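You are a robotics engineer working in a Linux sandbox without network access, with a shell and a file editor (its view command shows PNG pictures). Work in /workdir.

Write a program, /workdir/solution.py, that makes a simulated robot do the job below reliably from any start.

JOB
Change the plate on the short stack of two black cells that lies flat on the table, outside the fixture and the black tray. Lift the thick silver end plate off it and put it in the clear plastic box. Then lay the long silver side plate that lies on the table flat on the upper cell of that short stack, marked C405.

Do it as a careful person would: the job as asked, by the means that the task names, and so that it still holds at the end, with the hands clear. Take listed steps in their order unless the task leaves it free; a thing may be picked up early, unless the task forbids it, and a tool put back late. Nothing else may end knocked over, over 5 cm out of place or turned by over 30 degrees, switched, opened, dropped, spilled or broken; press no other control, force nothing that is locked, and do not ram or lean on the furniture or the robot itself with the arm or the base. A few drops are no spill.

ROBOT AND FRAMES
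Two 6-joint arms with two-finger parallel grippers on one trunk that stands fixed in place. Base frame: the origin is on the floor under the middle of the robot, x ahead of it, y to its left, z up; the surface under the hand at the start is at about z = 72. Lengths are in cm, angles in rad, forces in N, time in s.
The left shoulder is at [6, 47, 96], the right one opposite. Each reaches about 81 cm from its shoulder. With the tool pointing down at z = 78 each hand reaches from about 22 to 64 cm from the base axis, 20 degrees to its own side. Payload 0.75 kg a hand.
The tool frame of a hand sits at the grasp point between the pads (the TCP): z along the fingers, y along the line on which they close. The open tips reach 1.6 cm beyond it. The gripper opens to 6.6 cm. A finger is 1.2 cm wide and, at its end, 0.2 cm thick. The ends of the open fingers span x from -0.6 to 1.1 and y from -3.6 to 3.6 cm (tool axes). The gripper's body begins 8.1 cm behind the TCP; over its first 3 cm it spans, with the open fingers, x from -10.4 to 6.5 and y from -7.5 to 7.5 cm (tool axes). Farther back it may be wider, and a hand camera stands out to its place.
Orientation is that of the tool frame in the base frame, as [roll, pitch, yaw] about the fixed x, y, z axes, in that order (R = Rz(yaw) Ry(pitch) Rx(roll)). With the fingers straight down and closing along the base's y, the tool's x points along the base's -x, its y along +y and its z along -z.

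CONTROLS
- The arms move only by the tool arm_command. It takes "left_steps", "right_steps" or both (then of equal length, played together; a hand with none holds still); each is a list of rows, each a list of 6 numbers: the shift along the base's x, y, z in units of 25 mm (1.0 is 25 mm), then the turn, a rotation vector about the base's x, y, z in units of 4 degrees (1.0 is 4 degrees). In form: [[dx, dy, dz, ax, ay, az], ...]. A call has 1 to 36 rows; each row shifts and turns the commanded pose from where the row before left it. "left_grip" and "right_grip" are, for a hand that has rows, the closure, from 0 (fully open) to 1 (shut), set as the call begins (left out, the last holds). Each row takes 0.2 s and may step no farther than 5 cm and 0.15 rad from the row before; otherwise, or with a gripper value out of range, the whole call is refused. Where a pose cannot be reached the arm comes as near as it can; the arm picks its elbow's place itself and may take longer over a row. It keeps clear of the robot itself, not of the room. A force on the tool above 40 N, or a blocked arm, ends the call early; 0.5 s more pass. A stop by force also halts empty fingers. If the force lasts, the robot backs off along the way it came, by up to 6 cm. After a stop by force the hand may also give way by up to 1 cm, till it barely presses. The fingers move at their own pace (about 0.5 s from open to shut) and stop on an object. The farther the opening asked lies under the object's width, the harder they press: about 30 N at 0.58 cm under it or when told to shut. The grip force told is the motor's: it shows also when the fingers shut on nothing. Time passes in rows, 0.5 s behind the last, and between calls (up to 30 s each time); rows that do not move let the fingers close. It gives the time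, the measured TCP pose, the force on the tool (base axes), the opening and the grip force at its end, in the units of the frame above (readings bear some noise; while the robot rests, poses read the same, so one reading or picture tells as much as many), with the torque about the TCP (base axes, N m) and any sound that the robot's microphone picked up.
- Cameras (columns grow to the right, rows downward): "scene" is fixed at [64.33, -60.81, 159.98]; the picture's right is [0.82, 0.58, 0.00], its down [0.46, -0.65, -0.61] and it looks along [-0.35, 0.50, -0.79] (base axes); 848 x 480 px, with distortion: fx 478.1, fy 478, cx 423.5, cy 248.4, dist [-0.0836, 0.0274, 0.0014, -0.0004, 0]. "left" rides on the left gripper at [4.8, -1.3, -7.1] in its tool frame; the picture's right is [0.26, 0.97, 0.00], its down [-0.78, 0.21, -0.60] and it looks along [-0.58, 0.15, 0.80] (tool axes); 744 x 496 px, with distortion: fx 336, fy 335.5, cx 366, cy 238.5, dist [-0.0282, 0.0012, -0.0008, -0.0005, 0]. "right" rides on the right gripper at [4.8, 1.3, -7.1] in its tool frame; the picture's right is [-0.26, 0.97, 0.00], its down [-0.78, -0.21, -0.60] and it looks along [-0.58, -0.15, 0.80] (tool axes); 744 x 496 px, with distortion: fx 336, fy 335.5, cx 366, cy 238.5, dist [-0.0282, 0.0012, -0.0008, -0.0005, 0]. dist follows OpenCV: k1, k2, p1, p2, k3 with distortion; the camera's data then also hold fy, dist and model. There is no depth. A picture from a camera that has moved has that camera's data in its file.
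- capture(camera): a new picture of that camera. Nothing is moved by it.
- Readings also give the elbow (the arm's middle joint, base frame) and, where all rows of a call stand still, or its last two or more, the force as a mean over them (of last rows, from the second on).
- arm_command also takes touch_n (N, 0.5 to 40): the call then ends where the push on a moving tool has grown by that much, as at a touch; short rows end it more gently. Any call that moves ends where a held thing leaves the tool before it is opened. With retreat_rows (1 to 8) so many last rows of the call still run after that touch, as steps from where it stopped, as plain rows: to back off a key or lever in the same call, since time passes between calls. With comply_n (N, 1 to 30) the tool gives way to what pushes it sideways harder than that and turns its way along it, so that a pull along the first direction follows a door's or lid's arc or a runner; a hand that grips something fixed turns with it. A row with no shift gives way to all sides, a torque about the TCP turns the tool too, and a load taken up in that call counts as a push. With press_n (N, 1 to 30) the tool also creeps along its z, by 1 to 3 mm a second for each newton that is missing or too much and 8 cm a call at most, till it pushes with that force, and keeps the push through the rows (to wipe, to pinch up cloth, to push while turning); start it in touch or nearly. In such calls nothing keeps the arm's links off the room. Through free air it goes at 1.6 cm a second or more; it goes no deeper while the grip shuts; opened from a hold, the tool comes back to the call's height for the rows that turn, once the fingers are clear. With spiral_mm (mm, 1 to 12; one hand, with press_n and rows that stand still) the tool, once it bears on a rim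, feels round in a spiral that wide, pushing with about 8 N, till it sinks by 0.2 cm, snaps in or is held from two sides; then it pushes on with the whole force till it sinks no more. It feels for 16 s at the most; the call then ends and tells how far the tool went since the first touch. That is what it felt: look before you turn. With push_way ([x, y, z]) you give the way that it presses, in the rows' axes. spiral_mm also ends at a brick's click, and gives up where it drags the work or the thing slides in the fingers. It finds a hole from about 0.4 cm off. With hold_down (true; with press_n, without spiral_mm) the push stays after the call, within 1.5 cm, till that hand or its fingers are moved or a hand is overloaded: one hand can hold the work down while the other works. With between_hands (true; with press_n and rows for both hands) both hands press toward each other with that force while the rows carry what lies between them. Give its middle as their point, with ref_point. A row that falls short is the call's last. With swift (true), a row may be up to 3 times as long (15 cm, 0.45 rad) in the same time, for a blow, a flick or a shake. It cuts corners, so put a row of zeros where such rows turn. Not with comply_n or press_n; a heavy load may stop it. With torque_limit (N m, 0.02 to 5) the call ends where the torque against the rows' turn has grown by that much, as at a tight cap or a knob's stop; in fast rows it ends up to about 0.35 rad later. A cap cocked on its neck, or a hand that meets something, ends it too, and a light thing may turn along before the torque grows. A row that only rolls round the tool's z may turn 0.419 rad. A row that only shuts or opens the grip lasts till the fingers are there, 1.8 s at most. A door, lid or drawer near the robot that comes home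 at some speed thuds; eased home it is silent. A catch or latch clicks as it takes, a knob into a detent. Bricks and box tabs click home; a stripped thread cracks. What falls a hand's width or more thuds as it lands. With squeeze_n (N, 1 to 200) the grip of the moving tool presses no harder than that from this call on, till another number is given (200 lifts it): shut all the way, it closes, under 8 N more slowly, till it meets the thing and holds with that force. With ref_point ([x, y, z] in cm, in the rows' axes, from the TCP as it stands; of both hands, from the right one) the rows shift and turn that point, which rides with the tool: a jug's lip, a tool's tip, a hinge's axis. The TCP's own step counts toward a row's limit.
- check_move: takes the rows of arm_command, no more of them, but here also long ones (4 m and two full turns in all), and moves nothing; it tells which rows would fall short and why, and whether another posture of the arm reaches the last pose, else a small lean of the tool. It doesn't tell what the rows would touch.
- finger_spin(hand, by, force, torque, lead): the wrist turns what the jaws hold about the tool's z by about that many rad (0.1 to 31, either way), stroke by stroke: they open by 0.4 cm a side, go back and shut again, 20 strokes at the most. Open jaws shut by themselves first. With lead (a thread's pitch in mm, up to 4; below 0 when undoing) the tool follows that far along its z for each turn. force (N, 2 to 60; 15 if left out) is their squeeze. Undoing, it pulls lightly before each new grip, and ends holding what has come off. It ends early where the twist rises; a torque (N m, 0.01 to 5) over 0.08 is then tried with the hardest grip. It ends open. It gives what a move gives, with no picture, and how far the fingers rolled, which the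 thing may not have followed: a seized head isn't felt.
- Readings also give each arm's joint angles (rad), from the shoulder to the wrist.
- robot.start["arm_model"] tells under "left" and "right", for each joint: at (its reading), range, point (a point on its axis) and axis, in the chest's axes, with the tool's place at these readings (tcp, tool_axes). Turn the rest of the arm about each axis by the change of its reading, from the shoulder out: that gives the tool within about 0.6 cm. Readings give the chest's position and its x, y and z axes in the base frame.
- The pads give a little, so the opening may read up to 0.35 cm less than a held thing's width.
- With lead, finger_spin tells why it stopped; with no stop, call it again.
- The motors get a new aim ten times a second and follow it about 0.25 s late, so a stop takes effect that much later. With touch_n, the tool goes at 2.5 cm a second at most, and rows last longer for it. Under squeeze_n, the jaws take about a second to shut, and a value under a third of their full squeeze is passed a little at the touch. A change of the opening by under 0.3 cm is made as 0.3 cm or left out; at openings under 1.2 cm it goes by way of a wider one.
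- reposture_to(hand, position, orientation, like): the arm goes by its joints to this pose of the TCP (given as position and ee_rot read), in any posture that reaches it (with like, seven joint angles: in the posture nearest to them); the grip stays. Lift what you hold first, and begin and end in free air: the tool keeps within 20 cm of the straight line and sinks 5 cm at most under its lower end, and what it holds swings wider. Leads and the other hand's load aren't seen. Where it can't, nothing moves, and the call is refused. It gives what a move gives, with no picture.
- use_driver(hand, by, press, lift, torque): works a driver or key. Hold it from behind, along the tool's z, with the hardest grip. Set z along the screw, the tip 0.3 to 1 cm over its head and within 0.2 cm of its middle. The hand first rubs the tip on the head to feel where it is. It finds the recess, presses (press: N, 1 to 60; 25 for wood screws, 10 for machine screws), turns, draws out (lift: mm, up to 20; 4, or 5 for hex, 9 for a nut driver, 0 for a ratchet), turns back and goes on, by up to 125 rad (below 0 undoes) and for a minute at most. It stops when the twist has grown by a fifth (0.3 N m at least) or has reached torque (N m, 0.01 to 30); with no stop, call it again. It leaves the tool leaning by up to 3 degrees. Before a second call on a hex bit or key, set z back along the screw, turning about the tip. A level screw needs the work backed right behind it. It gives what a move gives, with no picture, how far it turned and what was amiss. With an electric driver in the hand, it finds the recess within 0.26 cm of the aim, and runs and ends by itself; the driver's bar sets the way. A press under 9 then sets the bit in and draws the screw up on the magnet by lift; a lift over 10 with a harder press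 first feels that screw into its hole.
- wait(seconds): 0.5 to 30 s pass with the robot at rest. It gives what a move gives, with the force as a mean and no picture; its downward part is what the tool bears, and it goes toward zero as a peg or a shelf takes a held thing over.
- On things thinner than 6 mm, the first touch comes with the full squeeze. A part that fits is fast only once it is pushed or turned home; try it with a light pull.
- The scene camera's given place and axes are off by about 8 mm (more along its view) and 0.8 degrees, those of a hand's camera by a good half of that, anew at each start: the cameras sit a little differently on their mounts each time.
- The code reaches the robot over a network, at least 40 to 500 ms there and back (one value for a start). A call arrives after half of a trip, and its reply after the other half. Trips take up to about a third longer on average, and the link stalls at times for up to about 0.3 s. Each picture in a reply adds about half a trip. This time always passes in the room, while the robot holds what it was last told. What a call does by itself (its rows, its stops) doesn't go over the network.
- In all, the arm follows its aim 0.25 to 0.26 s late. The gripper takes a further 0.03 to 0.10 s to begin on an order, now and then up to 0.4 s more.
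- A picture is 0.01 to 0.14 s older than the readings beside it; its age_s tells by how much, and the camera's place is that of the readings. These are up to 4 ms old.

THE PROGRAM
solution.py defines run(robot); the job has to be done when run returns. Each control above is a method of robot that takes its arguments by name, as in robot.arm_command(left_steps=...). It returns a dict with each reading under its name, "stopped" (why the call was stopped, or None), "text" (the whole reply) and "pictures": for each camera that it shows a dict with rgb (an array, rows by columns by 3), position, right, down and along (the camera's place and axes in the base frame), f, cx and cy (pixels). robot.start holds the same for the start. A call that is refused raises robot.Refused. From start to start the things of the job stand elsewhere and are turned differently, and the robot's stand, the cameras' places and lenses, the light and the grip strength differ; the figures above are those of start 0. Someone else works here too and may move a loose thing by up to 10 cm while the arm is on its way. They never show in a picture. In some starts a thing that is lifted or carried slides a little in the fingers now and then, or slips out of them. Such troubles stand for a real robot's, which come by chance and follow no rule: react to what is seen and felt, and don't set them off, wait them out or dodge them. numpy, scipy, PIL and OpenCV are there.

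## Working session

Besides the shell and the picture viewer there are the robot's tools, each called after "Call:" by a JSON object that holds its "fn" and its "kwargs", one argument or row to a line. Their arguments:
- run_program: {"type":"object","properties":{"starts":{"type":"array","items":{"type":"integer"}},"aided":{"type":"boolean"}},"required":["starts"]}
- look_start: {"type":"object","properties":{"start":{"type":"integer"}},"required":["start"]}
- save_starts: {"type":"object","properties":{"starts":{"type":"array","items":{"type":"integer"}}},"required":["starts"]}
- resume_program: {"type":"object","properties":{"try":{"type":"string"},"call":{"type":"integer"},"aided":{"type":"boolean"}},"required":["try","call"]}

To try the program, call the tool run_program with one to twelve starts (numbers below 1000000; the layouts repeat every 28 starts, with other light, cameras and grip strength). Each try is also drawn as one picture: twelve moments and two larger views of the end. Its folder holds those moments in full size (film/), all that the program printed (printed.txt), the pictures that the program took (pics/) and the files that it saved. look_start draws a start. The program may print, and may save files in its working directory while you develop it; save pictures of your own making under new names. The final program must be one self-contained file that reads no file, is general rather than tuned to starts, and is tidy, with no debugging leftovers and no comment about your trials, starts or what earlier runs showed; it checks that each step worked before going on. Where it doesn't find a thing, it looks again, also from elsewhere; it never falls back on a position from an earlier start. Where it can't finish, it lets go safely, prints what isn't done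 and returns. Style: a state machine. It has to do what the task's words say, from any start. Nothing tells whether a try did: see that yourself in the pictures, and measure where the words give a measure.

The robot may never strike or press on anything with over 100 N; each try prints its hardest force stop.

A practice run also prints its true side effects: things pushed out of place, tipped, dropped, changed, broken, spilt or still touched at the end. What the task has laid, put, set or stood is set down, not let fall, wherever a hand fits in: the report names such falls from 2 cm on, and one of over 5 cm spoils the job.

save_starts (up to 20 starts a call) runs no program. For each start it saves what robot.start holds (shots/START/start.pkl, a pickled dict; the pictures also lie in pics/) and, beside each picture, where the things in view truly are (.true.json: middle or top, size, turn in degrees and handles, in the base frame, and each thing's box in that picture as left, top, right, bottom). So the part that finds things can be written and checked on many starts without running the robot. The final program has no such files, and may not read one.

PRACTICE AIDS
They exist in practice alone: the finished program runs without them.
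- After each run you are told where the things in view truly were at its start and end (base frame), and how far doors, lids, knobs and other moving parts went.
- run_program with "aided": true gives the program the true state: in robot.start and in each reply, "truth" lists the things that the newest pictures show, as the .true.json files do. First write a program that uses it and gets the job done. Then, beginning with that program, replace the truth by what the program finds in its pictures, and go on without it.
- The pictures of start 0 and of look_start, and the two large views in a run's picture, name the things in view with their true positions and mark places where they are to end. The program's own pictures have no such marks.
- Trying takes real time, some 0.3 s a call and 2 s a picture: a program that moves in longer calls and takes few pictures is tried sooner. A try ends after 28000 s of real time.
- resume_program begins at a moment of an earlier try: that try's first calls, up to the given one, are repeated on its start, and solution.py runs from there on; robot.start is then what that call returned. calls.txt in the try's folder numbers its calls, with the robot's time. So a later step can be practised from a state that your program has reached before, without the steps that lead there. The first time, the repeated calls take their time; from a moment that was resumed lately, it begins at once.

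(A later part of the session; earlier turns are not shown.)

```bash
cd /workdir; cat src/f_job.py
```

```text
# ---------------------------------------------------------------- the job

STACK_TOP = TABLE + STACK.size[2]
BOX_FLOOR = TABLE + 0.4
BUTTON_TOP = TABLE + 8
WORK_AREA = (20, 76, -52, 50)
LOOKOUT_AREA = (28, 62, -40, 36)
CONSOLE_AREA = (30, 75, 25, 62)
LOOKOUTS = {END_PLATE: (50, -3), STACK: (54, -3), BOX: (40, -26), SIDE_PLATE: (46, 22)}  # where a search begins
WEAK, FAIR, GOOD, SURE = 0.32, 0.365, 0.41, 0.5  # match qualities
ATTEMPTS, VISITS = 14, 40  # how many setbacks are borne, and how often a state may come round


def spots_on(thing, rows):
    """Rows of (x, y, z, yaw, cost) in a thing's frame, as spots in the base frame."""
    rows = np.array(rows)
    return np.c_[thing.world(rows[:, :3]), rows[:, 3] + thing.yaw, rows[:, 4]]


def apart(a, b):
    """The distance between two places, seen from above."""
    return length(a[..., :2] - b[..., :2])


def alike(thing, other, distance):
    return (other is not None and thing.leaning == other.leaning and apart(thing.position, other.position) < distance
            and abs(thing.position[2] - other.position[2]) < 5.5
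            and abs(wrap(thing.yaw - other.yaw, math.pi)) < (4 + 1.5 * distance) * DEG)


def best_of(matches, known, spread):
    """The most convincing match, if any. It takes less to confirm a thing's known place than to find it elsewhere."""
    def weight(match):
        return match.evidence * (1.25 if alike(match.thing, known, 3) else 0.9 if match.thing.leaning else 1)

    def credible(match):
        if alike(match.thing, known, 4.5):
            return match.quality > (FAIR if close else GOOD)
        return match.quality > SURE if close else match.quality > GOOD and match.share > 0.5

    close = spread is CLOSE_SPREAD
    matches = [m for m in matches if Rotation.from_matrix(m.turn).magnitude() < 13 * DEG]
    matches.sort(key=weight, reverse=True)
    faint = [m for m in matches[:1] if m.quality > WEAK and alike(m.thing, known, 4.5)
             and (spread is SCENE_SPREAD and known.shape is not STACK or close and known.leaning)]
    return next(itertools.chain(faint, filter(credible, matches)), None)


def along_sight(camera, point, z):
    """The point at a height that a camera sees in the same direction as the given one."""
    ray = point - camera.position
    return point + ray * (z - point[2]) / ray[2]


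def console_in(view):
    """Blocks that cover the console and its row of controls, placed by its red button; none if that isn't seen."""
    button = red_button(view, CONSOLE_AREA, BUTTON_TOP)
    if button is None:
        return []
    return [Block(button + [2.5, 11, -2.5], (8.5, 19)), Block(button + [0, 11, 1.5], (4, 15))]


class Job:
    """The state machine. Each state is a method that returns the next one."""

    def __init__(self, robot):
        self.robot = robot
        self.arms = [Arm(robot, "left"), Arm(robot, "right")]
        self.things = {}  # by shape, in the frame in which the scene camera sees them
        self.console = []
        self.shape = self.leg = self.launch = self.stops = None
        self.fallen = set()  # the shapes that have fallen from the hand and haven't been set down since
        self.failures = []  # the state and the leg of each setback
        self.rounds = 0  # how often the work on the present part has begun anew

    def run(self):
        state, visits = self.survey, Counter()
        while state:
            visits[state] += 1
            try:
                if visits[state] > VISITS:
                    raise Setback("the job isn't getting on")
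                state = state()
            except Setback as setback:
                print(f"Setback: {setback}.")
                self.failures.append((state, self.leg))
                state = self.recover if len(self.failures) <= ATTEMPTS + 2 else self.give_up

    def doubts(self, state):
        """How far to doubt a height at which a state keeps failing, from 0 to 3."""
        return min(3, sum(failed == state for failed, _ in self.failures))

    # ---- seeing

    def scene_view(self):
        view = View(self.robot.capture(camera="scene")["pictures"]["scene"])
        return view.without([body for arm in self.arms for body in arm.bodies()], 4)

    def hand_view(self, arm):
        """A picture from an open hand; the fingers in it show how the camera sits on its mount."""
        view = View(self.robot.capture(camera=arm.side)["pictures"][arm.side], arm.tcp)
        view.camera.position += arm.shift
        view.camera = view.camera.turned(arm.R @ arm.R_read.T)
        fingers = Matcher(view, Thing(OPEN_FINGERS, arm.tcp, arm.R), MOUNT_SPREAD).best(2000)
        if fingers.quality > SURE + 0.1:
            arm.mount = (arm.tcp - fingers.thing.position) @ arm.R
        view.camera.position += arm.R @ arm.mount
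        return view.without(arm.fingers(), 14)

    def regions(self, shape, area):
        """The parts of an area in which a shape could be, each with the height at which it would lie."""
        regions = [(overlap(area, WORK_AREA), TABLE)]
        if shape in HANDLING:
            stack = self.things.get(STACK)
            regions.append((overlap(area, around(stack.position, 10) if stack else WORK_AREA), STACK_TOP))
        return [(area, z) for area, z in regions if (area[::2] < area[1::2]).all()]

    def level(self, thing):
        """The height of what a thing lies on."""
        if thing.shape in (STACK, BOX):
            return TABLE
        if thing.foot > (TABLE + STACK_TOP) / 2:
            return STACK_TOP
        return BOX_FLOOR if BOX in self.things and self.in_box(thing) else TABLE

    def plausible(self, thing, eye):
        """Whether a matched thing can be real: not on the console, and if it leans, beside a prop and not edge on."""
        if any(beyond(thing.position - block.top, block.half) < 0 for block in self.console):
            return False
        if not thing.leaning:
            return True
        props = [obstacle_of(self.things[shape]) for shape in (STACK, BOX) if shape in self.things]
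        return thing.facing(eye) > 0.3 and any(prop.gap(thing.world(outline(thing.shape))).min() < 5 for prop in props)

    def match(self, view, shape, spread, area=None):
        """Where a view shows a shape: at its last known place, unless it fits clearly better elsewhere."""
        known, eye = self.things.get(shape), view.camera.position
        for other in self.things.values():
            behind = known and length(other.middle - eye) > length(known.middle - eye) - 3
            if other.shape not in (shape, BOX) and not (behind and (other.shape is STACK or spread is CLOSE_SPREAD)):
                view = view.without([other.world(other.shape.corners)], 2)
        if shape is STACK and known:
            unmoved = Matcher(view, known, spread / 4).best(600)
            if unmoved.quality > SURE or unmoved.share < 0.6:
                return unmoved if unmoved.share > 0.6 else None
        regions = self.regions(shape, around(known.position, 13) if area is None else area)
        matches = [Matcher(view, known, LEANING_SPREAD if known.leaning else spread).best(3000)] if known else []
        matches += search(view, shape, regions, spread)
        if spread is AFAR_SPREAD and shape in HANDLING:
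            matches += [match for region in regions for match in search_leaning(view, shape, *region)]
        if shape is STACK and known:  # it has few edges, so it counts as moved only where it fits clearly better
            matches = [m for m in matches if m.quality > max(SURE, unmoved.quality + 0.05)] or [unmoved]
        return best_of([m for m in matches if self.plausible(m.thing, eye)], known, spread)

    def notice(self, scene, shape, area=None):
        """Note where the scene camera sees a shape lie level; gives the quality of the match, or 0."""
        if shape in self.things and self.things[shape].leaning:
            return 0
        match = self.match(scene, shape, SCENE_SPREAD, area)
        if match:
            position = along_sight(scene.camera, match.thing.position, self.level(match.thing))
            self.things[shape] = Thing(shape, position, rz(match.thing.yaw))
        return match.quality if match else 0

    def glance(self):
        """See whether the part or the box has been moved; gives the quality of the part's match."""
        scene = self.scene_view()
        self.notice(scene, BOX)
        return self.notice(scene, self.shape)

    def inspect(self, arm, shape, spread, drift, area=None, least=0):
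        """Measure a shape with a hand's camera; tells whether it is seen, with at least a given quality.

        Up to `drift`, a difference from its known place is put down to the arm's readings, which are corrected.
        """
        match = self.match(self.hand_view(arm), shape, spread, area)
        if not match or match.quality < least:
            return False
        seen, thing = match.thing, self.things.get(shape)
        if seen.leaning:
            self.things[shape] = seen
            return True
        if not alike(seen, thing, drift):
            thing = Thing(shape, np.r_[seen.position[:2], self.level(seen)], rz(seen.yaw))
        turn = rz(wrap(thing.yaw - seen.yaw, math.pi))
        if not arm.correct(thing.position + turn @ (arm.tcp - seen.position), turn @ match.turn @ arm.R):
            return False
        self.things[shape] = thing
        return True

    def look_from_above(self, place):
        """Hold the nearer hand high over a place on the table; gives its arm."""
        arm = self.arms[int(place[1] < -2)]
        span = place - arm.shoulder[:2]
        bearing = math.atan2(span[1], span[0])
        x, y, _ = arm.shoulder + max(length(span) - 19, 26) * unit(bearing)
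        lean = np.interp(length(span), [25, 40], [-28, -12]) * DEG
        self.travel(arm, arm.within_reach(np.array([x, y, TABLE + 27, bearing, lean, 0]), 53))
        return arm

    def look_for(self, shape):
        """Search for a shape with the hands' cameras: round its last known place, then round its part of the table."""
        middles = [thing.position[:2] for thing in self.things.values() if thing.shape is shape] + [LOOKOUTS[shape]]
        ring = 13 * unit(len(self.failures) + np.array([3, 2, 4, 1, 5, 0]) * math.pi / 3)[:, :2]
        least = 0 if self.doubts(self.survey) else SURE  # a poorer match will do once a whole search has failed
        for place in [middle + offset for middle in middles for offset in [np.zeros(2), *ring]]:
            place = np.clip(place, LOOKOUT_AREA[::2], LOOKOUT_AREA[1::2])
            with contextlib.suppress(NoWay):
                if self.inspect(self.look_from_above(place), shape, AFAR_SPREAD, 0, around(place, 24), least):
                    return
        raise Setback(f"the {shape.name} isn't to be seen")

    def find(self, scene, shape):
        """Locate a shape if it is new or has just been handled; otherwise only see whether it has been moved."""
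        known, plate = shape in self.things, self.things.get(END_PLATE)
        if known and (self.notice(scene, shape) or shape is not self.shape):
            return
        beneath = shape is STACK and plate.position[2] == STACK_TOP
        if not self.notice(scene, shape, around(plate.position, 3) if beneath else WORK_AREA):
            self.look_for(shape)
            self.notice(scene, shape)

    def check_load(self, scene):
        """Correct the arm's readings and the grip by where the scene camera sees the held part."""
        arm, grip = self.leg[:2]
        match = Matcher(scene, self.held(), CARRIED_SPREAD).best(2000)
        if match.quality > FAIR and apart(match.thing.position, self.held().position) < 3.5:
            seen = match.thing.world(grip[:3])
            sight, error = seen - scene.camera.position, seen - arm.pose[:3]
            error -= sight * (error @ sight) / (sight @ sight)  # the picture tells little about the distance
            arm.correct(arm.tcp + error * [1, 1, 0], arm.R)
            self.leg = self.leg._replace(grip=grip._replace(heading=arm.pose[3] - match.thing.yaw))

    def held(self, highest=np.inf):
        """The part as the hand holds it, or below that if it can't be so high."""
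        x, y, z, yaw = held_spot(self.leg.arm.pose, self.leg.grip)
        return Thing(self.shape, [x, y, min(z, highest)], rz(yaw))

    # ---- moving

    def room(self, arm, load=None):
        """An arm's surroundings, for the empty hand or with a shape as its load."""
        obstacles = [TABLE_TOP, PLATFORM, TRUNK, Block((13, -28 * arm.outward, 200), (9, 20))]
        obstacles += [obstacle_of(thing) for shape, thing in self.things.items() if shape is not load] + self.console
        if STACK in self.things:  # the fixture and its hoses stand behind the stack
            middle = self.things[STACK].position
            obstacles += [Block(middle + [51, -23, 130], (30, 40)), Block(middle + [44, -42, 7], (30, 40))]
        leeway = np.interp(self.rounds, [3, 7], [0, 0.8])  # for a part that is hemmed in
        return Room(arm, obstacles, HANDLING[load].reach if load else FREE_REACH, leeway)

    def park(self, arm):
        rest = np.r_[arm.shift + [13, 24 * arm.outward, TABLE + 32], -75 * DEG * arm.outward, 0, 0]
        if length(arm.pose[:3] - rest[:3]) > 5:
            self.go(arm, rest, 3)

    def go(self, arm, pose, tolerance):
        stops = self.room(arm).route(arm.pose, pose)
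        if stops is None:
            raise NoWay(f"the {arm.side} arm has no clear way")
        for stop in stops[:-1]:
            arm.move(stop, 2)
        arm.move(pose, tolerance)

    def travel(self, arm, pose):
        """Move an empty hand, with the other one out of the way."""
        for other in self.arms:
            if other is not arm:
                self.park(other)
        self.go(arm, pose, 1.5)

    def let_go(self, arm):
        arm.grip(arm.opening + 1.4)
        arm.follow(raised(arm.pose, 3), 3.5)
        arm.grip(FULL_OPENING)

    # ---- choosing

    def destinations(self):
        """Where the part is to end, and where on the table it may be set down on the way, to be taken anew."""
        stack, shifts = self.things[STACK], (-1.0, -0.5, 0, 0.5, 1.0)
        if self.shape is END_PLATE:
            goals = spots_on(self.things[BOX], [[x, 0, BOX_FLOOR - TABLE, yaw, (x / 3) ** 2]
                                                for x, yaw in grid(range(-2, 3), (0, math.pi))])
        else:
            goals = spots_on(stack, [[x, y, STACK.size[2], yaw * DEG + half, (yaw / 15) ** 2 + x * x + y * y]
                                     for x, y, yaw, half in grid(shifts, shifts, range(-40, 41, 5), (0, math.pi))])
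        stages = grid(range(30, 59, 4), range(-8, 33, 4), [TABLE], np.arange(0, 360, 15) * DEG, [3])
        rooms = self.rooms()
        goals = rooms[0].resting(self.shape, goals)
        return np.r_[goals, onward(rooms, self.shape, stages, goals)]

    def rooms(self):
        return [self.room(arm, self.shape) for arm in self.arms]

    def options(self):
        """Lists of legs that could come next: the usual ones, then those that draw the part out of a tight place."""
        shape, part, rooms, spots = self.shape, self.things[self.shape], self.rooms(), self.destinations()
        if part.leaning:
            flat = onward(rooms, shape, downhill(part, self.level(part)), spots)
            yield legs(rooms, part, rooms[0].sliding(part, flat), False)
            yield legs(rooms, part, flat, False)
            return
        elsewhere = (apart(spots, part.position) > 3) | (abs(wrap(spots[:, 3] - part.yaw, math.pi)) > 20 * DEG)
        usual = legs(rooms, part, spots[elsewhere | (spots[:, 2] > TABLE)], True)
        if shape is END_PLATE and self.level(part) == STACK_TOP:
            usual += legs(rooms, part, onward(rooms, shape, slides(part.spot, 6.5) + [0, 0, 0, 0, 1], spots), False)
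        yield usual
        nearby = slides(part.spot, 19, 2)
        roomy, free = onward(rooms, shape, nearby, spots), rooms[0].sliding(part, nearby)
        yield legs(rooms, part, rooms[0].sliding(part, roomy), False)
        if len(roomy) and self.level(part) == TABLE:
            gain = apart(part.position, roomy).min() - apart(free[:, None], roomy).min(1)
            yield legs(rooms, part, costlier(free, np.where(gain > 1.5, -gain, np.inf)), False)

    def passable(self, leg):
        """Whether there is a clear way for the hand to the part, and for the part to its spot."""
        arm, grip, pick = leg[:3]
        room, place = self.room(arm, self.shape), hand_pose(leg.spot, grip)
        if leg.carried:
            clear = room.carry_route(self.shape, grip, room.launch(self.shape, grip, pick), leg.spot)
        else:
            clear = room.way_cost(flattening(pick, place) if self.things[self.shape].leaning else [pick, place])[1]
        return bool(clear and self.room(arm).route(self.viewpoint(leg), self.hovering(leg)))

    def plan(self):
        """Choose the arm, the grip and the spot for the part's next move; tells whether it starts as it did before."""
        def cost(leg):
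            """A start that has failed is varied; a side from which it keeps failing is given up."""
            starts = sum(same_start(leg, failed) for _, failed in self.failures)
            sides = sum(same_side(leg, failed) for _, failed in self.failures)
            return leg.cost - same_start(leg, self.leg) + 0.7 * starts + max(sides - 2, 0)

        for leg in (leg for options in self.options() for leg in sorted(options, key=cost)[:40]):
            if self.passable(leg):
                kept, self.leg = same_start(leg, self.leg), leg
                return kept
        raise Setback(f"there is no safe way to move the {self.shape.name}")

    def reroute(self, first):
        """Choose the spot for the part in the hand, and the stops on the way there from a pose."""
        leg, room, spots = self.leg, self.room(self.leg.arm, self.shape), self.destinations()
        change = apart(spots, leg.spot) / 15 + abs(wrap(spots[:, 3] - leg.spot[3])) / 2
        costs = room.place_costs(spots, leg.grip)[:, 0] + change
        for i in np.argsort(costs)[:min(12, np.isfinite(costs).sum())]:
            self.leg, self.stops = leg._replace(spot=spots[i]), room.carry_route(self.shape, leg.grip, first, spots[i])
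            if self.stops:
                return
        raise Setback(f"there is no clear way for the {self.shape.name}")

    def hovering(self, leg):
        return self.room(leg.arm).over(leg.pick, 4.5, self.things[self.shape].normal)

    def viewpoint(self, leg):
        """A pose, headed about as for the grip, from which the hand's camera sees all of the part."""
        thing = self.things[self.shape]
        farther, turn, lean = grid((0, 4, 8, 14), np.arange(-60, 61, 15) * DEG, np.arange(0, 41, 10) * DEG).T
        poses = np.c_[np.zeros((len(lean), 3)), leg.pick[3] + turn, lean, 0 * lean]
        distance = 10 + 0.9 * thing.shape.size[0] + farther
        focus = LENS + distance[:, None] * SIGHT - TIP
        poses[:, :3] = thing.position - np.einsum("nij,nj->ni", orientation(poses), focus)
        room = self.room(leg.arm)
        cost = room.pose_cost(poses, FREE_REACH - 1.5) + 16 * np.maximum(1 - room.hand_gap(poses) / 7, 0) ** 2
        return poses[np.argmin(cost + farther / 15 + turn ** 2 + 2 * lean ** 2)]

    # ---- what is done

    def in_box(self, thing):
        inside = self.things[BOX].local(thing.position)
        return abs(inside[0]) < 10 and abs(inside[1]) < 7 and inside[2] < 3

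    def boxed(self):
        return END_PLATE in self.things and BOX in self.things and self.in_box(self.things[END_PLATE])

    def laid(self):
        plate, stack = self.things.get(SIDE_PLATE), self.things.get(STACK)
        return bool(plate and stack) and apart(plate.position, stack.position) < 2.2 and plate.position[2] == STACK_TOP

    # ---- states

    def survey(self):
        """With both hands out of the way, find the things of the job and the console beside them."""
        self.rounds += 1
        for arm in self.arms:
            self.park(arm)
        scene = self.scene_view()
        self.console = self.console or console_in(scene) or console_in(self.hand_view(self.look_from_above((52, 44))))
        for shape in (END_PLATE, STACK, BOX, SIDE_PLATE):
            self.find(scene, shape)
        return self.choose

    def choose(self):
        shape = END_PLATE if not self.boxed() else SIDE_PLATE if not self.laid() else None
        if shape is None:
            return self.finish
        if shape is not self.shape:
            self.shape, self.rounds = shape, 0
        self.leg = None
        self.plan()
        return self.approach

    def approach(self):
        """Look at the part from a little way off, with the hand that is to take it."""
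        for _ in range(4):
            arm, part = self.leg.arm, self.things[self.shape]
            self.travel(arm, self.viewpoint(self.leg))
            drift = 7 if self.glance() > GOOD else 4.5  # if the part lies still, any difference is the arm's
            if alike(part, self.things[self.shape], 3) and not self.inspect(arm, self.shape, AFAR_SPREAD, drift):
                raise Setback(f"the {self.shape.name} isn't where it was")
            self.plan()
            if self.leg.arm is arm and alike(part, self.things[self.shape], 3):
                return self.hover
        raise Setback(f"the {self.shape.name} can't be approached")

    def hover(self):
        """Hold the fingers over the grip, and correct their place by close looks."""
        arm = self.leg.arm
        for _ in range(4):
            part = self.things[self.shape]
            self.go(arm, self.hovering(self.leg), 0.6)
            way = part.position - arm.tcp
            if not self.inspect(arm, self.shape, CLOSE_SPREAD, 3.5) or not alike(part, self.things[self.shape], 3):
                raise Setback(f"the {self.shape.name} isn't under the hand")
            kept = self.plan()
            if self.leg.arm is not arm:
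                return self.approach
            if kept and length(self.things[self.shape].position - arm.tcp - way) < 1.2:
                return self.grasp
        raise Setback(f"the hand doesn't settle over the {self.shape.name}")

    def grasp(self):
        (arm, grip, pick), part = self.leg[:3], self.things[self.shape]
        arm.grip(grip.width + 3)
        arm.move(raised(pick, 2.8, part.normal), 0.25)
        above = arm.lower(pick, part.normal)
        if above > 0.8 + 0.3 * self.doubts(self.grasp):
            raise Setback("the fingers landed on something")
        arm.grip(0)
        if not max(EMPTY, grip.width - 0.4) < arm.opening < grip.width + 0.4:
            raise Setback(f"the fingers missed the {self.shape.name}")
        self.leg = self.leg._replace(grip=grip._replace(z=grip.z + above))
        if not part.leaning:
            self.things[self.shape] = self.held()
        if self.glance() > SURE and not alike(self.things[self.shape], self.held(), 3.5):
            raise Setback(f"the fingers hold the {self.shape.name} in the wrong place")
        arm.loaded = True
        if not self.leg.carried:
            return self.flatten if part.leaning else self.draw
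        self.launch = self.room(arm, self.shape).launch(self.shape, self.leg.grip, np.r_[arm.pose[:3], pick[3:]])
        self.reroute(self.launch)
        return self.lift

    def flatten(self):
        """Draw a leaning part off its support and lay it on the table."""
        arm, place = self.leg.arm, hand_pose(self.leg.spot, self.leg.grip)
        _, clear, level = flattening(arm.pose, place)
        arm.follow(clear, 1.5)
        arm.follow(level)
        arm.lower(place)
        return self.release

    def draw(self):
        """Shift a part that lies out of reach for lifting to where it can be lifted."""
        arm, place = self.leg.arm, hand_pose(self.leg.spot, self.leg.grip)
        arm.follow(raised(place, 1.5))
        if not arm.is_at(place, 1):
            arm.follow(place)
        return self.release

    def lift(self):
        self.leg.arm.take_up(3)
        self.leg.arm.follow(self.launch, HANDLING[self.shape].slack - 3)
        return self.carry

    def carry(self):
        for stop in self.stops:
            self.leg.arm.move(stop, 1.2)
            if apart(stop, self.stops[-1]) < 6:
                return self.aim

    def aim(self):
        """From over the spot, see where the part and the things round it really are."""
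        arm, scene = self.leg.arm, self.scene_view()
        self.check_load(scene)
        self.things[self.shape] = self.held()
        target = self.things[BOX if self.shape is END_PLATE else STACK]
        self.notice(scene, target.shape)
        self.reroute(arm.pose)
        still = alike(target, self.things[target.shape], 1.5)
        return self.set_down if still and apart(arm.pose, self.stops[-1]) < 10 else self.carry

    def set_down(self):
        arm, place = self.leg.arm, hand_pose(self.leg.spot, self.leg.grip)
        for stop in self.stops:
            arm.move(stop, 0.5)
        if arm.lower(place) > 1.8 + 0.5 * self.doubts(self.set_down):
            arm.follow(raised(arm.pose, 3), HANDLING[self.shape].slack)
            raise Setback(f"the {self.shape.name} met something on the way down")
        return self.release

    def release(self):
        self.things[self.shape] = self.held(self.leg.spot[2])
        self.fallen.discard(self.shape)
        self.let_go(self.leg.arm)
        return self.survey

    def recover(self):
        """Go on with a part that has left its place; otherwise let go and begin again from a fresh look."""
        state, patient = self.failures[-1][0], len(self.failures) < ATTEMPTS
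        for arm in self.arms:
            if arm.loaded and patient and state in (self.lift, self.carry, self.aim, self.set_down):
                return self.lift if state == self.lift else self.aim
            if arm.loaded:
                arm.lower(np.r_[arm.pose[:2], TABLE, arm.pose[3:]])
            if arm.closure == 1:
                self.things[self.shape] = self.held(STACK_TOP)
                if self.held().position[2] > self.leg.spot[2] + 1.5:
                    self.fallen.add(self.shape)
            if arm.closure > 0:
                self.let_go(arm)
        return self.survey if patient else self.give_up

    def finish(self):
        for arm in self.arms:
            self.park(arm)
        print("The end plate is in the box and the side plate lies on the stack.")
        for shape in self.fallen:
            print(f"Not done as asked: the {shape.name} slipped and fell into its place instead of being set down.")

    def give_up(self):
        for arm in self.arms:
            with contextlib.suppress(Setback):
                if arm.closure > 0:
                    self.let_go(arm)
                self.park(arm)
        if not self.boxed():
            print("Not done: the end plate isn't in the box.")
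        if not self.laid():
            print("Not done: the side plate isn't laid on the stack.")


def run(robot):
    Job(robot).run()
```

```bash
cd /workdir; cat src/d_arm.py; cat dev/q8.py; cat dev/diag.py
```

```text
# ---------------------------------------------------------------- arms

TIP = np.array([0.9, 0.0, 1.6])
LENS = np.array([4.8, 0.0, -7.1])
SIGHT = np.array([-0.42, 0.0, 0.91])  # a line of sight that passes between the open fingers
DOWN = np.diag([-1.0, 1.0, -1.0])
FINGER = np.array([[-0.1, 0.0, 1.7], [1.1, 0.0, 1.7], [-0.1, 0.25, 1.7], [1.1, 0.25, 1.7],
                   [-2.7, 0.5, -4.3], [2.9, 0.5, -4.3], [-2.7, 2.8, -4.3], [2.9, 2.8, -4.3],
                   [2.7, 0.4, -3.2], [2.7, 2.6, -3.2], [-2.0, 0.7, -7.0], [2.0, 0.7, -7.0], [2.0, 2.8, -7.0]])
HAND = np.array(  # balls (x, y, z, radius) in the tool frame: fingers, camera, rail, motor, bracket, wrist
    [[0, y, -2.2, 1.2] for y in (-3, 3)] + [[x, y, -4.6, 1.4] for x in (-1.5, 1.5) for y in (-3.4, 3.4)]
    + [[5.3, y, -7.8, 1.2] for y in (-1.3, 1.3)]
    + [[x, y, -8.2, 1.2] for x in (-0.8, 0.8) for y in (-6.3, -3.5, 3.5, 6.3)] + [[-1.5, 0, -11, 3]]
    + [[x, y, -11.2, 2.3] for x in (-7.5, -10.2) for y in (-1.1, 1.1)] + [[0, 0, z, 4.2] for z in (-15.5, -18, -21)])
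LIMB_RADIUS = 3.3
FULL_OPENING = 6.6
EMPTY = 0.07  # shut fingers read less than this with nothing between them
FREE_REACH = 56.8  # of the wrist from the shoulder; beyond it the joints' friction may read as a collision
OVERSTRETCH = 2.0  # how far beyond a limit of reach an arm may go where nothing else will do

Posture = namedtuple("Posture", "elbow wrist bearing reach shoulder_lift forearm_roll wrist_bend hand_roll")


def orientation(poses):
    """The tool's axes at hand poses."""
    heading, lean, roll = poses[..., 3], poses[..., 4, None], poses[..., 5, None]
    ahead, left = unit(heading), unit(heading + math.pi / 2)
    down = np.sin(lean) * ahead - np.cos(lean) * UP
    return np.stack([-np.cos(lean) * ahead - np.sin(lean) * UP, np.cos(roll) * left - np.sin(roll) * down,
                     np.sin(roll) * left + np.cos(roll) * down], -1)


def pose_of(tips, R):
    """The hand poses with these fingertips and tool axes."""
    angles = Rotation.from_matrix((R @ DOWN).reshape(-1, 3, 3)).as_euler("ZYX") * [1, -1, 1]
    return np.concatenate([tips, angles.reshape(tips.shape)], -1)


class Arm:
    """One arm: where it is, which poses it can take, and its moves."""

    def __init__(self, robot, side):
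        self.robot, self.side = robot, side
        self.outward = 1 if side == "left" else -1
        model = robot.start["arm_model"][side]
        _, shoulder, _, elbow, _, wrist, _ = np.array(model["point"])
        self.shoulder = shoulder + robot.start["chest position"]
        self.upper, self.fore, self.hand = length(np.array([elbow - shoulder, wrist - elbow, model["tcp"] - wrist]))
        self.shift, self.twist = np.zeros(3), np.eye(3)  # how the hand really stands from its reading
        self.mount = np.zeros(3)  # how its camera really sits from its given place, in tool axes
        self.closure, self.loaded = 0.0, False
        self.read(robot.start)

    def read(self, reply):
        self.tcp = self.shift + reply[self.side + "_position"]
        self.R_read = Rotation.from_euler("xyz", reply[self.side + "_ee_rot"]).as_matrix()
        self.opening = reply[self.side + "_grip_width"]
        self.push = reply[self.side + "_ft_force"][2]

    def correct(self, tcp, R):
        """Take this for the tool's true pose and allow for it in later readings; tells whether it is credible."""
        shift, twist = self.shift + tcp - self.tcp, self.R_read.T @ R
        if length(shift[:2]) > 8 or abs(shift[2]) > 3.2 or Rotation.from_matrix(twist).magnitude() > 14 * DEG:
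            return False
        self.tcp, self.shoulder, self.shift, self.twist = tcp, self.shoulder + shift - self.shift, shift, twist
        return True

    @property
    def R(self):
        return self.R_read @ self.twist

    @property
    def pose(self):
        return pose_of(self.tcp + self.R @ TIP, self.R)

    def posture(self, poses):
        R = orientation(poses)
        R_read = R @ self.twist.T
        fingers, closing = R_read[..., 2], R_read[..., 1]
        wrist = poses[..., :3] - R @ TIP - self.hand * fingers
        span = wrist - self.shoulder
        reach, bearing = length(span), np.arctan2(span[..., 1], span[..., 0])
        fold = (self.upper ** 2 + reach ** 2 - self.fore ** 2) / (2 * self.upper * reach)
        lift = np.arcsin(span[..., 2] / reach) + np.arccos(np.clip(fold, -1, 1))
        elbow = self.shoulder + self.upper * turned(unit(lift)[..., [0, 2, 1]], bearing)
        forearm = (wrist - elbow) / length(wrist - elbow)[..., None]
        left = unit(bearing + math.pi / 2)
        hinge = np.cross(forearm, fingers)
        return Posture(elbow, wrist, bearing, reach, lift,
                       np.arctan2(dot(fingers, left), dot(fingers, np.cross(left, forearm))),
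                       np.arctan2(length(hinge), dot(forearm, fingers)),
                       np.arctan2(dot(np.cross(hinge, closing), fingers), dot(hinge, closing)))

    def ease(self, poses, reach):
        """How far each joint is from its limit: 0 at the limit, 1 or more with room to spare."""
        p = self.posture(poses)
        return np.stack([(reach + OVERSTRETCH - p.reach) / 5, (p.reach - 19) / 5,
                         (p.shoulder_lift - 11 * DEG) / (5 * DEG),
                         (p.wrist_bend - 14 * DEG) / (12 * DEG), (121 * DEG - p.wrist_bend) / (8 * DEG),
                         (160 * DEG - abs(p.forearm_roll)) / (25 * DEG), (168 * DEG - abs(p.hand_roll)) / (12 * DEG),
                         (115 * DEG - abs(p.bearing)) / (15 * DEG)], -1)

    def balls(self, poses):
        """Centres and radii of balls that cover the hand and the forearm."""
        R, p = orientation(poses), self.posture(poses)
        hand = poses[..., None, :3] + (HAND[:, :3] - TIP) @ np.swapaxes(R, -1, -2)
        limb = p.wrist[..., None, :] + np.linspace(0.15, 1, 7)[:, None] * (p.elbow - p.wrist)[..., None, :]
        return np.concatenate([hand, limb], -2), np.r_[HAND[:, 3], [LIMB_RADIUS] * 7]

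    def fingers(self):
        """The two fingers as convex bodies in the base frame."""
        return [(FINGER + [0, self.opening / 2, 0]) * [1, s, 1] @ self.R.T + self.tcp for s in (1, -1)]

    def bodies(self):
        """Convex bodies that cover the whole arm."""
        centres, radii = self.balls(self.pose)
        corners = grid((-1, 1), (-1, 1), (-1, 1)) * 0.85
        upper_arm = np.r_[centres[-1] + 4 * corners, self.shoulder + 4 * corners]
        return [c + r * corners for c, r in zip(centres, radii)] + [upper_arm] + self.fingers()

    def within_reach(self, pose, reach):
        """The pose, drawn level toward the shoulder until the wrist is no farther from it than `reach`."""
        p = self.posture(pose)
        height = p.wrist[2] - self.shoulder[2]
        excess = length(p.wrist[:2] - self.shoulder[:2]) - math.sqrt(max(reach ** 2 - height ** 2, 400))
        return pose - np.r_[max(excess, 0) * unit(p.bearing), 0, 0, 0]

    def blend(self, first, last, count):
        """Poses from one to another: the wrist goes straight and the hand is never wound up."""
        ends, shares = np.array([first, last]), np.linspace(0, 1, count)[:, None]
        p = self.posture(ends)
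        ends[:, 3] = p.bearing + wrap(ends[:, 3] - p.bearing)
        poses = ends[0] + shares * (ends[1] - ends[0])
        poses[:, :3] += p.wrist[0] + shares * (p.wrist[1] - p.wrist[0]) - self.posture(poses).wrist
        return poses

    def rows_to(self, pose):
        """Rows that lead from the measured pose to another: gentle at both ends, and slow at full stretch."""
        poses = self.blend(self.pose, pose, 200)
        way = np.r_[0, np.cumsum(length(np.diff(poses * [1, 1, 1, 28, 28, 28], axis=0)))]
        reaches, paces = ([48, 53.5], [2.6, 0.5]) if self.loaded else ([51, 55.5], [3.5, 0.5])
        pace = np.interp(self.posture(poses).reach, reaches, paces)
        pace = np.minimum(pace, 0.5 + np.sqrt(np.minimum(way, way[-1] - way)))
        times = np.r_[0, np.cumsum(np.diff(way) / pace[1:])]
        ticks = np.linspace(0, times[-1], math.ceil(times[-1] + 0.01) + 1)
        poses = np.stack([np.interp(ticks, times, column) for column in poses.T], 1)
        R = orientation(poses)
        turns = Rotation.from_matrix(R[1:] @ np.swapaxes(R[:-1], 1, 2)).as_rotvec()
        return np.c_[np.diff(poses[:, :3] - R @ TIP, axis=0) / 2.5, turns / (4 * DEG)]

    def send(self, rows):
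        """Play rows; tells why the robot stopped them, if it did."""
        for i in range(0, len(rows), 36):
            call = {self.side + "_steps": rows[i:i + 36].tolist(), self.side + "_grip": self.closure}
            try:
                reply = self.robot.arm_command(**call)
            except self.robot.Refused as refusal:
                raise Setback(f"a move was refused: {refusal}") from refusal
            self.read(reply)
            if self.loaded and self.opening < EMPTY:
                self.loaded = False
                raise Setback("the part slipped out of the fingers")
            if reply["stopped"]:
                return reply["stopped"]
        return None

    def take_up(self, slack):
        """Strain the soft joints upward by about as much as they give before the hand rises."""
        self.send(self.rows_to(raised(self.pose, slack)))

    def follow(self, pose, slack=0.0):
        """Head for a pose once, aiming higher by a slack; rows start from the measured pose, which makes up for sag."""
        for _ in range(4):
            stopped = self.send(self.rows_to(self.within_reach(raised(pose, slack), self.posture(pose).reach)))
            if not stopped:
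                return
            slack = 0.0
            if pose[2] > self.pose[2] - 1:  # a stop leaves the joints unstrained
                self.take_up(2.5 if self.loaded else 1.5)
        raise Setback(f"the {self.side} arm was {stopped}")

    def move(self, pose, tolerance):
        """Go to a pose and correct until the hand is there; being a little high does no harm."""
        for _ in range(6):
            self.follow(pose)
            if self.is_at(pose, tolerance):
                return

    def is_at(self, pose, tolerance):
        error = self.pose - pose
        error[3] = wrap(error[3])
        return (length(error[:2]) < tolerance and -0.4 - tolerance / 2 < error[2] < 1 + 2 * tolerance
                and length(error[3:]) < (1 + 3 * tolerance) * DEG)

    def lower(self, pose, up=UP):
        """Go down toward a pose until the hand bears on something; tells how far above it that was."""
        free_push, lost, above = None, 0.0, (self.pose - pose)[:3] @ up
        for _ in range(24):
            step = np.clip(above - 1.5, 0.6, 2.5)
            start = self.pose if free_push is not None and lost else raised(pose, above, up)
            stopped = self.send(self.rows_to(raised(start, -step, up)))
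            sunk = above - (self.pose - pose)[:3] @ up
            above -= sunk
            lost = 0.0 if sunk > step / 2 else lost + step - sunk
            if free_push is None and not lost:
                free_push = self.push
            pressing = free_push is not None and self.push > free_push + 14
            if stopped or pressing or above < -1.5 or lost > (0.35 if above < 0.6 else 3.5 if free_push is None else 2):
                break
        return above

    def grip(self, opening):
        """Set the fingers' opening and wait for them."""
        self.loaded = False
        self.closure = 1 - opening / FULL_OPENING
        for _ in range(3):
            if not self.send(np.zeros((4, 6))):  # a stop halts the fingers
                return

# false positives: search hand pictures with the true part hidden; true positives for leaning parts
exec(open('/workdir/dev/st.py').read())
def job_for(run,p):
    start,L=load(run); job=Job(Fake(start))
    job.things={SH[n]:Thing(SH[n],q,rz(y)) for n,(q,y) in p['things'].items()}
    if STACK in job.things: job.console=console_at(job.things[STACK].position+[-2.9,49.8,8])
    return job
runs=[r.split('/')[-1] for r in sorted(glob.glob('/workdir/runs/03[259]_start*')+glob.glob('/workdir/runs/046_*'))][int(sys.argv[1])::2]
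n=0
for run in runs:
    P=[p for p in pics(run) if p['cam']!='scene' and p['state']=='survey' and STACK in p['T']][:3]
    for p in P:
        for shape in (END_PLATE,SIDE_PLATE):
            if shape not in p['T']: continue
            job=job_for(run,p); job.things.pop(shape,None); v=view_of(p); a=p['arm']; tr=p['T'][shape]
            s=a.R@SIGHT; place=v.camera.position+s*(TABLE-v.camera.position[2])/s[2]
            if tr.raw.get('tilt',0)>8: continue
            big=tr.world(shape.corners*[1.1,1.2,1]); v=v.without([big],25); n+=1
            m=job.match(v,shape,AFAR_SPREAD,around(place,24))
            if m: print(run,p['n'],shape.name,'FALSE q%.2f s%.2f'%(m.quality,m.share),m.thing.position.round(0),'lean %.0f'%(math.acos(min(1,m.thing.normal[2]))/DEG),'true',tr.position.round(0),flush=True)
print('searches',n)


# ======== diagnostics (development only)
import pickle, time, traceback
np.set_printoptions(suppress=True, precision=2, linewidth=200)
LOG = []; TRUE = {}; CUR = {}
def truth_things(tl):
    T = {}
    for t in tl or []:
        if 'foot_top_z' not in t or 'yaw' not in t: continue
        p = np.array([*t['centre'][:2], t['foot_top_z'][0]]); R = rz(np.radians(t['yaw'])); th = None
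        if t['name'] == 'end plate': th = Thing(END_PLATE, p, R)
        if t['name'] == 'side plate': th = Thing(SIDE_PLATE, p, R)
        if t['name'] == 'reject box': th = Thing(BOX, p, R)
        if t['name'] == 'battery cell' and 77.5 < t['centre'][2] < 80 and abs(t['centre'][1]) < 15 and t['centre'][0] < 64 and t.get('tilt', 0) < 20: th = Thing(STACK, [p[0], p[1] - 0.2, 72], R)
        if th: th.raw = t; T[th.shape] = th
    return T
class Spy:
    def __init__(s, r): s.r = r; s.start = r.start; s.Refused = r.Refused; s.t = 0; s.n = 0; s.pics = 0; TRUE.update(truth_things(r.start.get('truth')))
    def arm_command(s, **k):
        r = s.r.arm_command(**k); s.t = r['t']; s.n += 1
        if r['stopped']: print('   STOP', s.n, r['stopped'][:90])
        extra = [l for l in r['text'].split('\n') if 'sound' in l.lower() or 'heard' in l.lower()]
        if extra: print('   SOUND', s.n, extra)
        side = 'left' if 'left_steps' in k else 'right'
        LOG.append(('cmd', side, np.sum(k[side + '_steps'], 0), len(k[side + '_steps']), {a: b for a, b in r.items() if a.startswith(side) or a in ('t', 'stopped')}, np.array(k[side + '_steps'])))
        return r
    def capture(s, camera):
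        r = s.r.capture(camera=camera); s.n += 1; s.pics += 1; TRUE.update(truth_things(r.get('truth')))
        job = CUR['job']; pic = dict(r['pictures'][camera]); pic['rgb'] = cv2.imencode('.png', pic['rgb'])[1]
        LOG.append(('pic', camera, pic, r.get('truth'), [(a.tcp, a.R_read, a.twist, a.opening, a.shift) for a in job.arms], CUR.get('state'),
                    {sh.name: (t.position.copy(), t.yaw) for sh, t in job.things.items()}, job.leg and tuple(job.leg.grip), job.shape and job.shape.name))
        return r
def terr(th):
    tr = TRUE.get(th.shape)
    if tr is None: return f'at {th.position.round(1)} {th.yaw / DEG:.0f}'
    return f'err {(th.position - tr.position).round(1)} {wrap(th.yaw - tr.yaw, math.pi) / DEG:.0f}' + (f' LEAN {math.acos(th.normal[2]) / DEG:.0f}' if th.leaning else '') + (f' true tilt {tr.raw.get("tilt")}' if tr.raw.get('tilt') else '')
def ps(p): return f'{p[:3].round(1)} {(np.r_[wrap(p[3]), p[4:]] / DEG).round()}'
def wrapm(cls, name, before=None, after=None):
    f = getattr(cls, name)
    def g(self, *a, **k):
        if before: before(self, *a, **k)
        r = f(self, *a, **k)
        if after: after(self, r, *a, **k)
        return r
    setattr(cls, name, g)
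PEEK = False
for _n in ('survey', 'choose', 'approach', 'hover', 'grasp', 'draw', 'flatten', 'lift', 'carry', 'aim', 'set_down', 'recover', 'finish', 'give_up'):
    def _b(self, _n=_n):
        CUR['state'] = _n; print(f'[{_n}] call {self.robot.n} t {self.robot.t:.0f}')
        if PEEK and _n in ('lift', 'draw', 'aim'):
            self.robot.capture(self.leg.arm.side)
    wrapm(Job, _n, _b)
_Mbest = Matcher.best
def _best(self, *a):
    m = _Mbest(self, *a); CUR.setdefault('q', []).append(m.quality); return m
Matcher.best = _best
def _match(self, m, view, shape, *a):
    print(f'    #{self.robot.pics} {shape.name}', f'q{m.quality:.2f} s{m.share:.2f} {terr(m.thing)}' if m else f'NONE q{max(CUR["q"], default=0):.2f}'); CUR['q'] = []
wrapm(Job, 'match', lambda *a: CUR.update(q=[]), _match)
def _plan(self, r):
    l = self.leg; pl = hand_pose(l.spot, l.grip)
    if not r: print(f'    plan {l.arm.side} c{l.cost:.1f} {"carry" if l.carried else "draw"} grip {np.array(l.grip[:2]).round(1)} pick {ps(l.pick)} place {ps(pl)} reach {l.arm.posture(np.array([l.pick, pl])).reach.round(1)}')
wrapm(Job, 'plan', None, _plan)
wrapm(Job, 'reroute', None, lambda self, r, f: print('    route', [ps(s) for s in self.stops[-1:]], len(self.stops), 'from', ps(f), 'R %.1f' % self.leg.arm.posture(f).reach))
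wrapm(Arm, 'correct', None, lambda self, r, *a: print('    shift', self.shift.round(1), 'twist', (cv2.Rodrigues(self.twist)[0].ravel() / DEG).round(1), '' if r else 'REJECTED'))
wrapm(Job, 'check_load', lambda *a: CUR.update(q=[]), lambda self, r, s: print('    load q%.2f' % CUR['q'][-1], terr(self.held())))
wrapm(Job, 'hand_view', lambda *a: CUR.update(q=[]), lambda self, r, arm: print('    mount q%.2f' % CUR['q'][-1], arm.mount.round(2)))
def _low(self, r, pose, *a):
    e = self.pose - pose; e[3] = wrap(e[3]); print(f'    lowered: off {e[:3].round(1)} {(e[3:] / DEG).round(1)}')
wrapm(Arm, 'lower', None, _low)
wrapm(Arm, 'grip', None, lambda self, r, o: o == 0 and print('    shut', self.opening))
import io, contextlib
def run(robot):
    spy = CUR['spy'] = Spy(robot); job = CUR['job'] = Job(spy); t0 = time.process_time(); out = io.StringIO()
    with contextlib.redirect_stdout(out):
        try: job.run()
        except Exception: print('CRASH', traceback.format_exc())
    open('diag.txt', 'w').write(out.getvalue())
    print('\n'.join(l[:110] for l in out.getvalue().split('\n') if l.startswith(('Setback', 'Done', 'Not', 'CRASH', '   STOP', '   SOUND')))[-700:])
    print('calls', spy.n, 'pics', spy.pics, 't', spy.t, 'cpu %.0f' % (time.process_time() - t0), 'legs', out.getvalue().count('[grasp]'))
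    pickle.dump((robot.start['arm_model'], {k: v for k, v in robot.start.items() if k not in ('pictures',)}, LOG), open('log.pkl', 'wb'))
```

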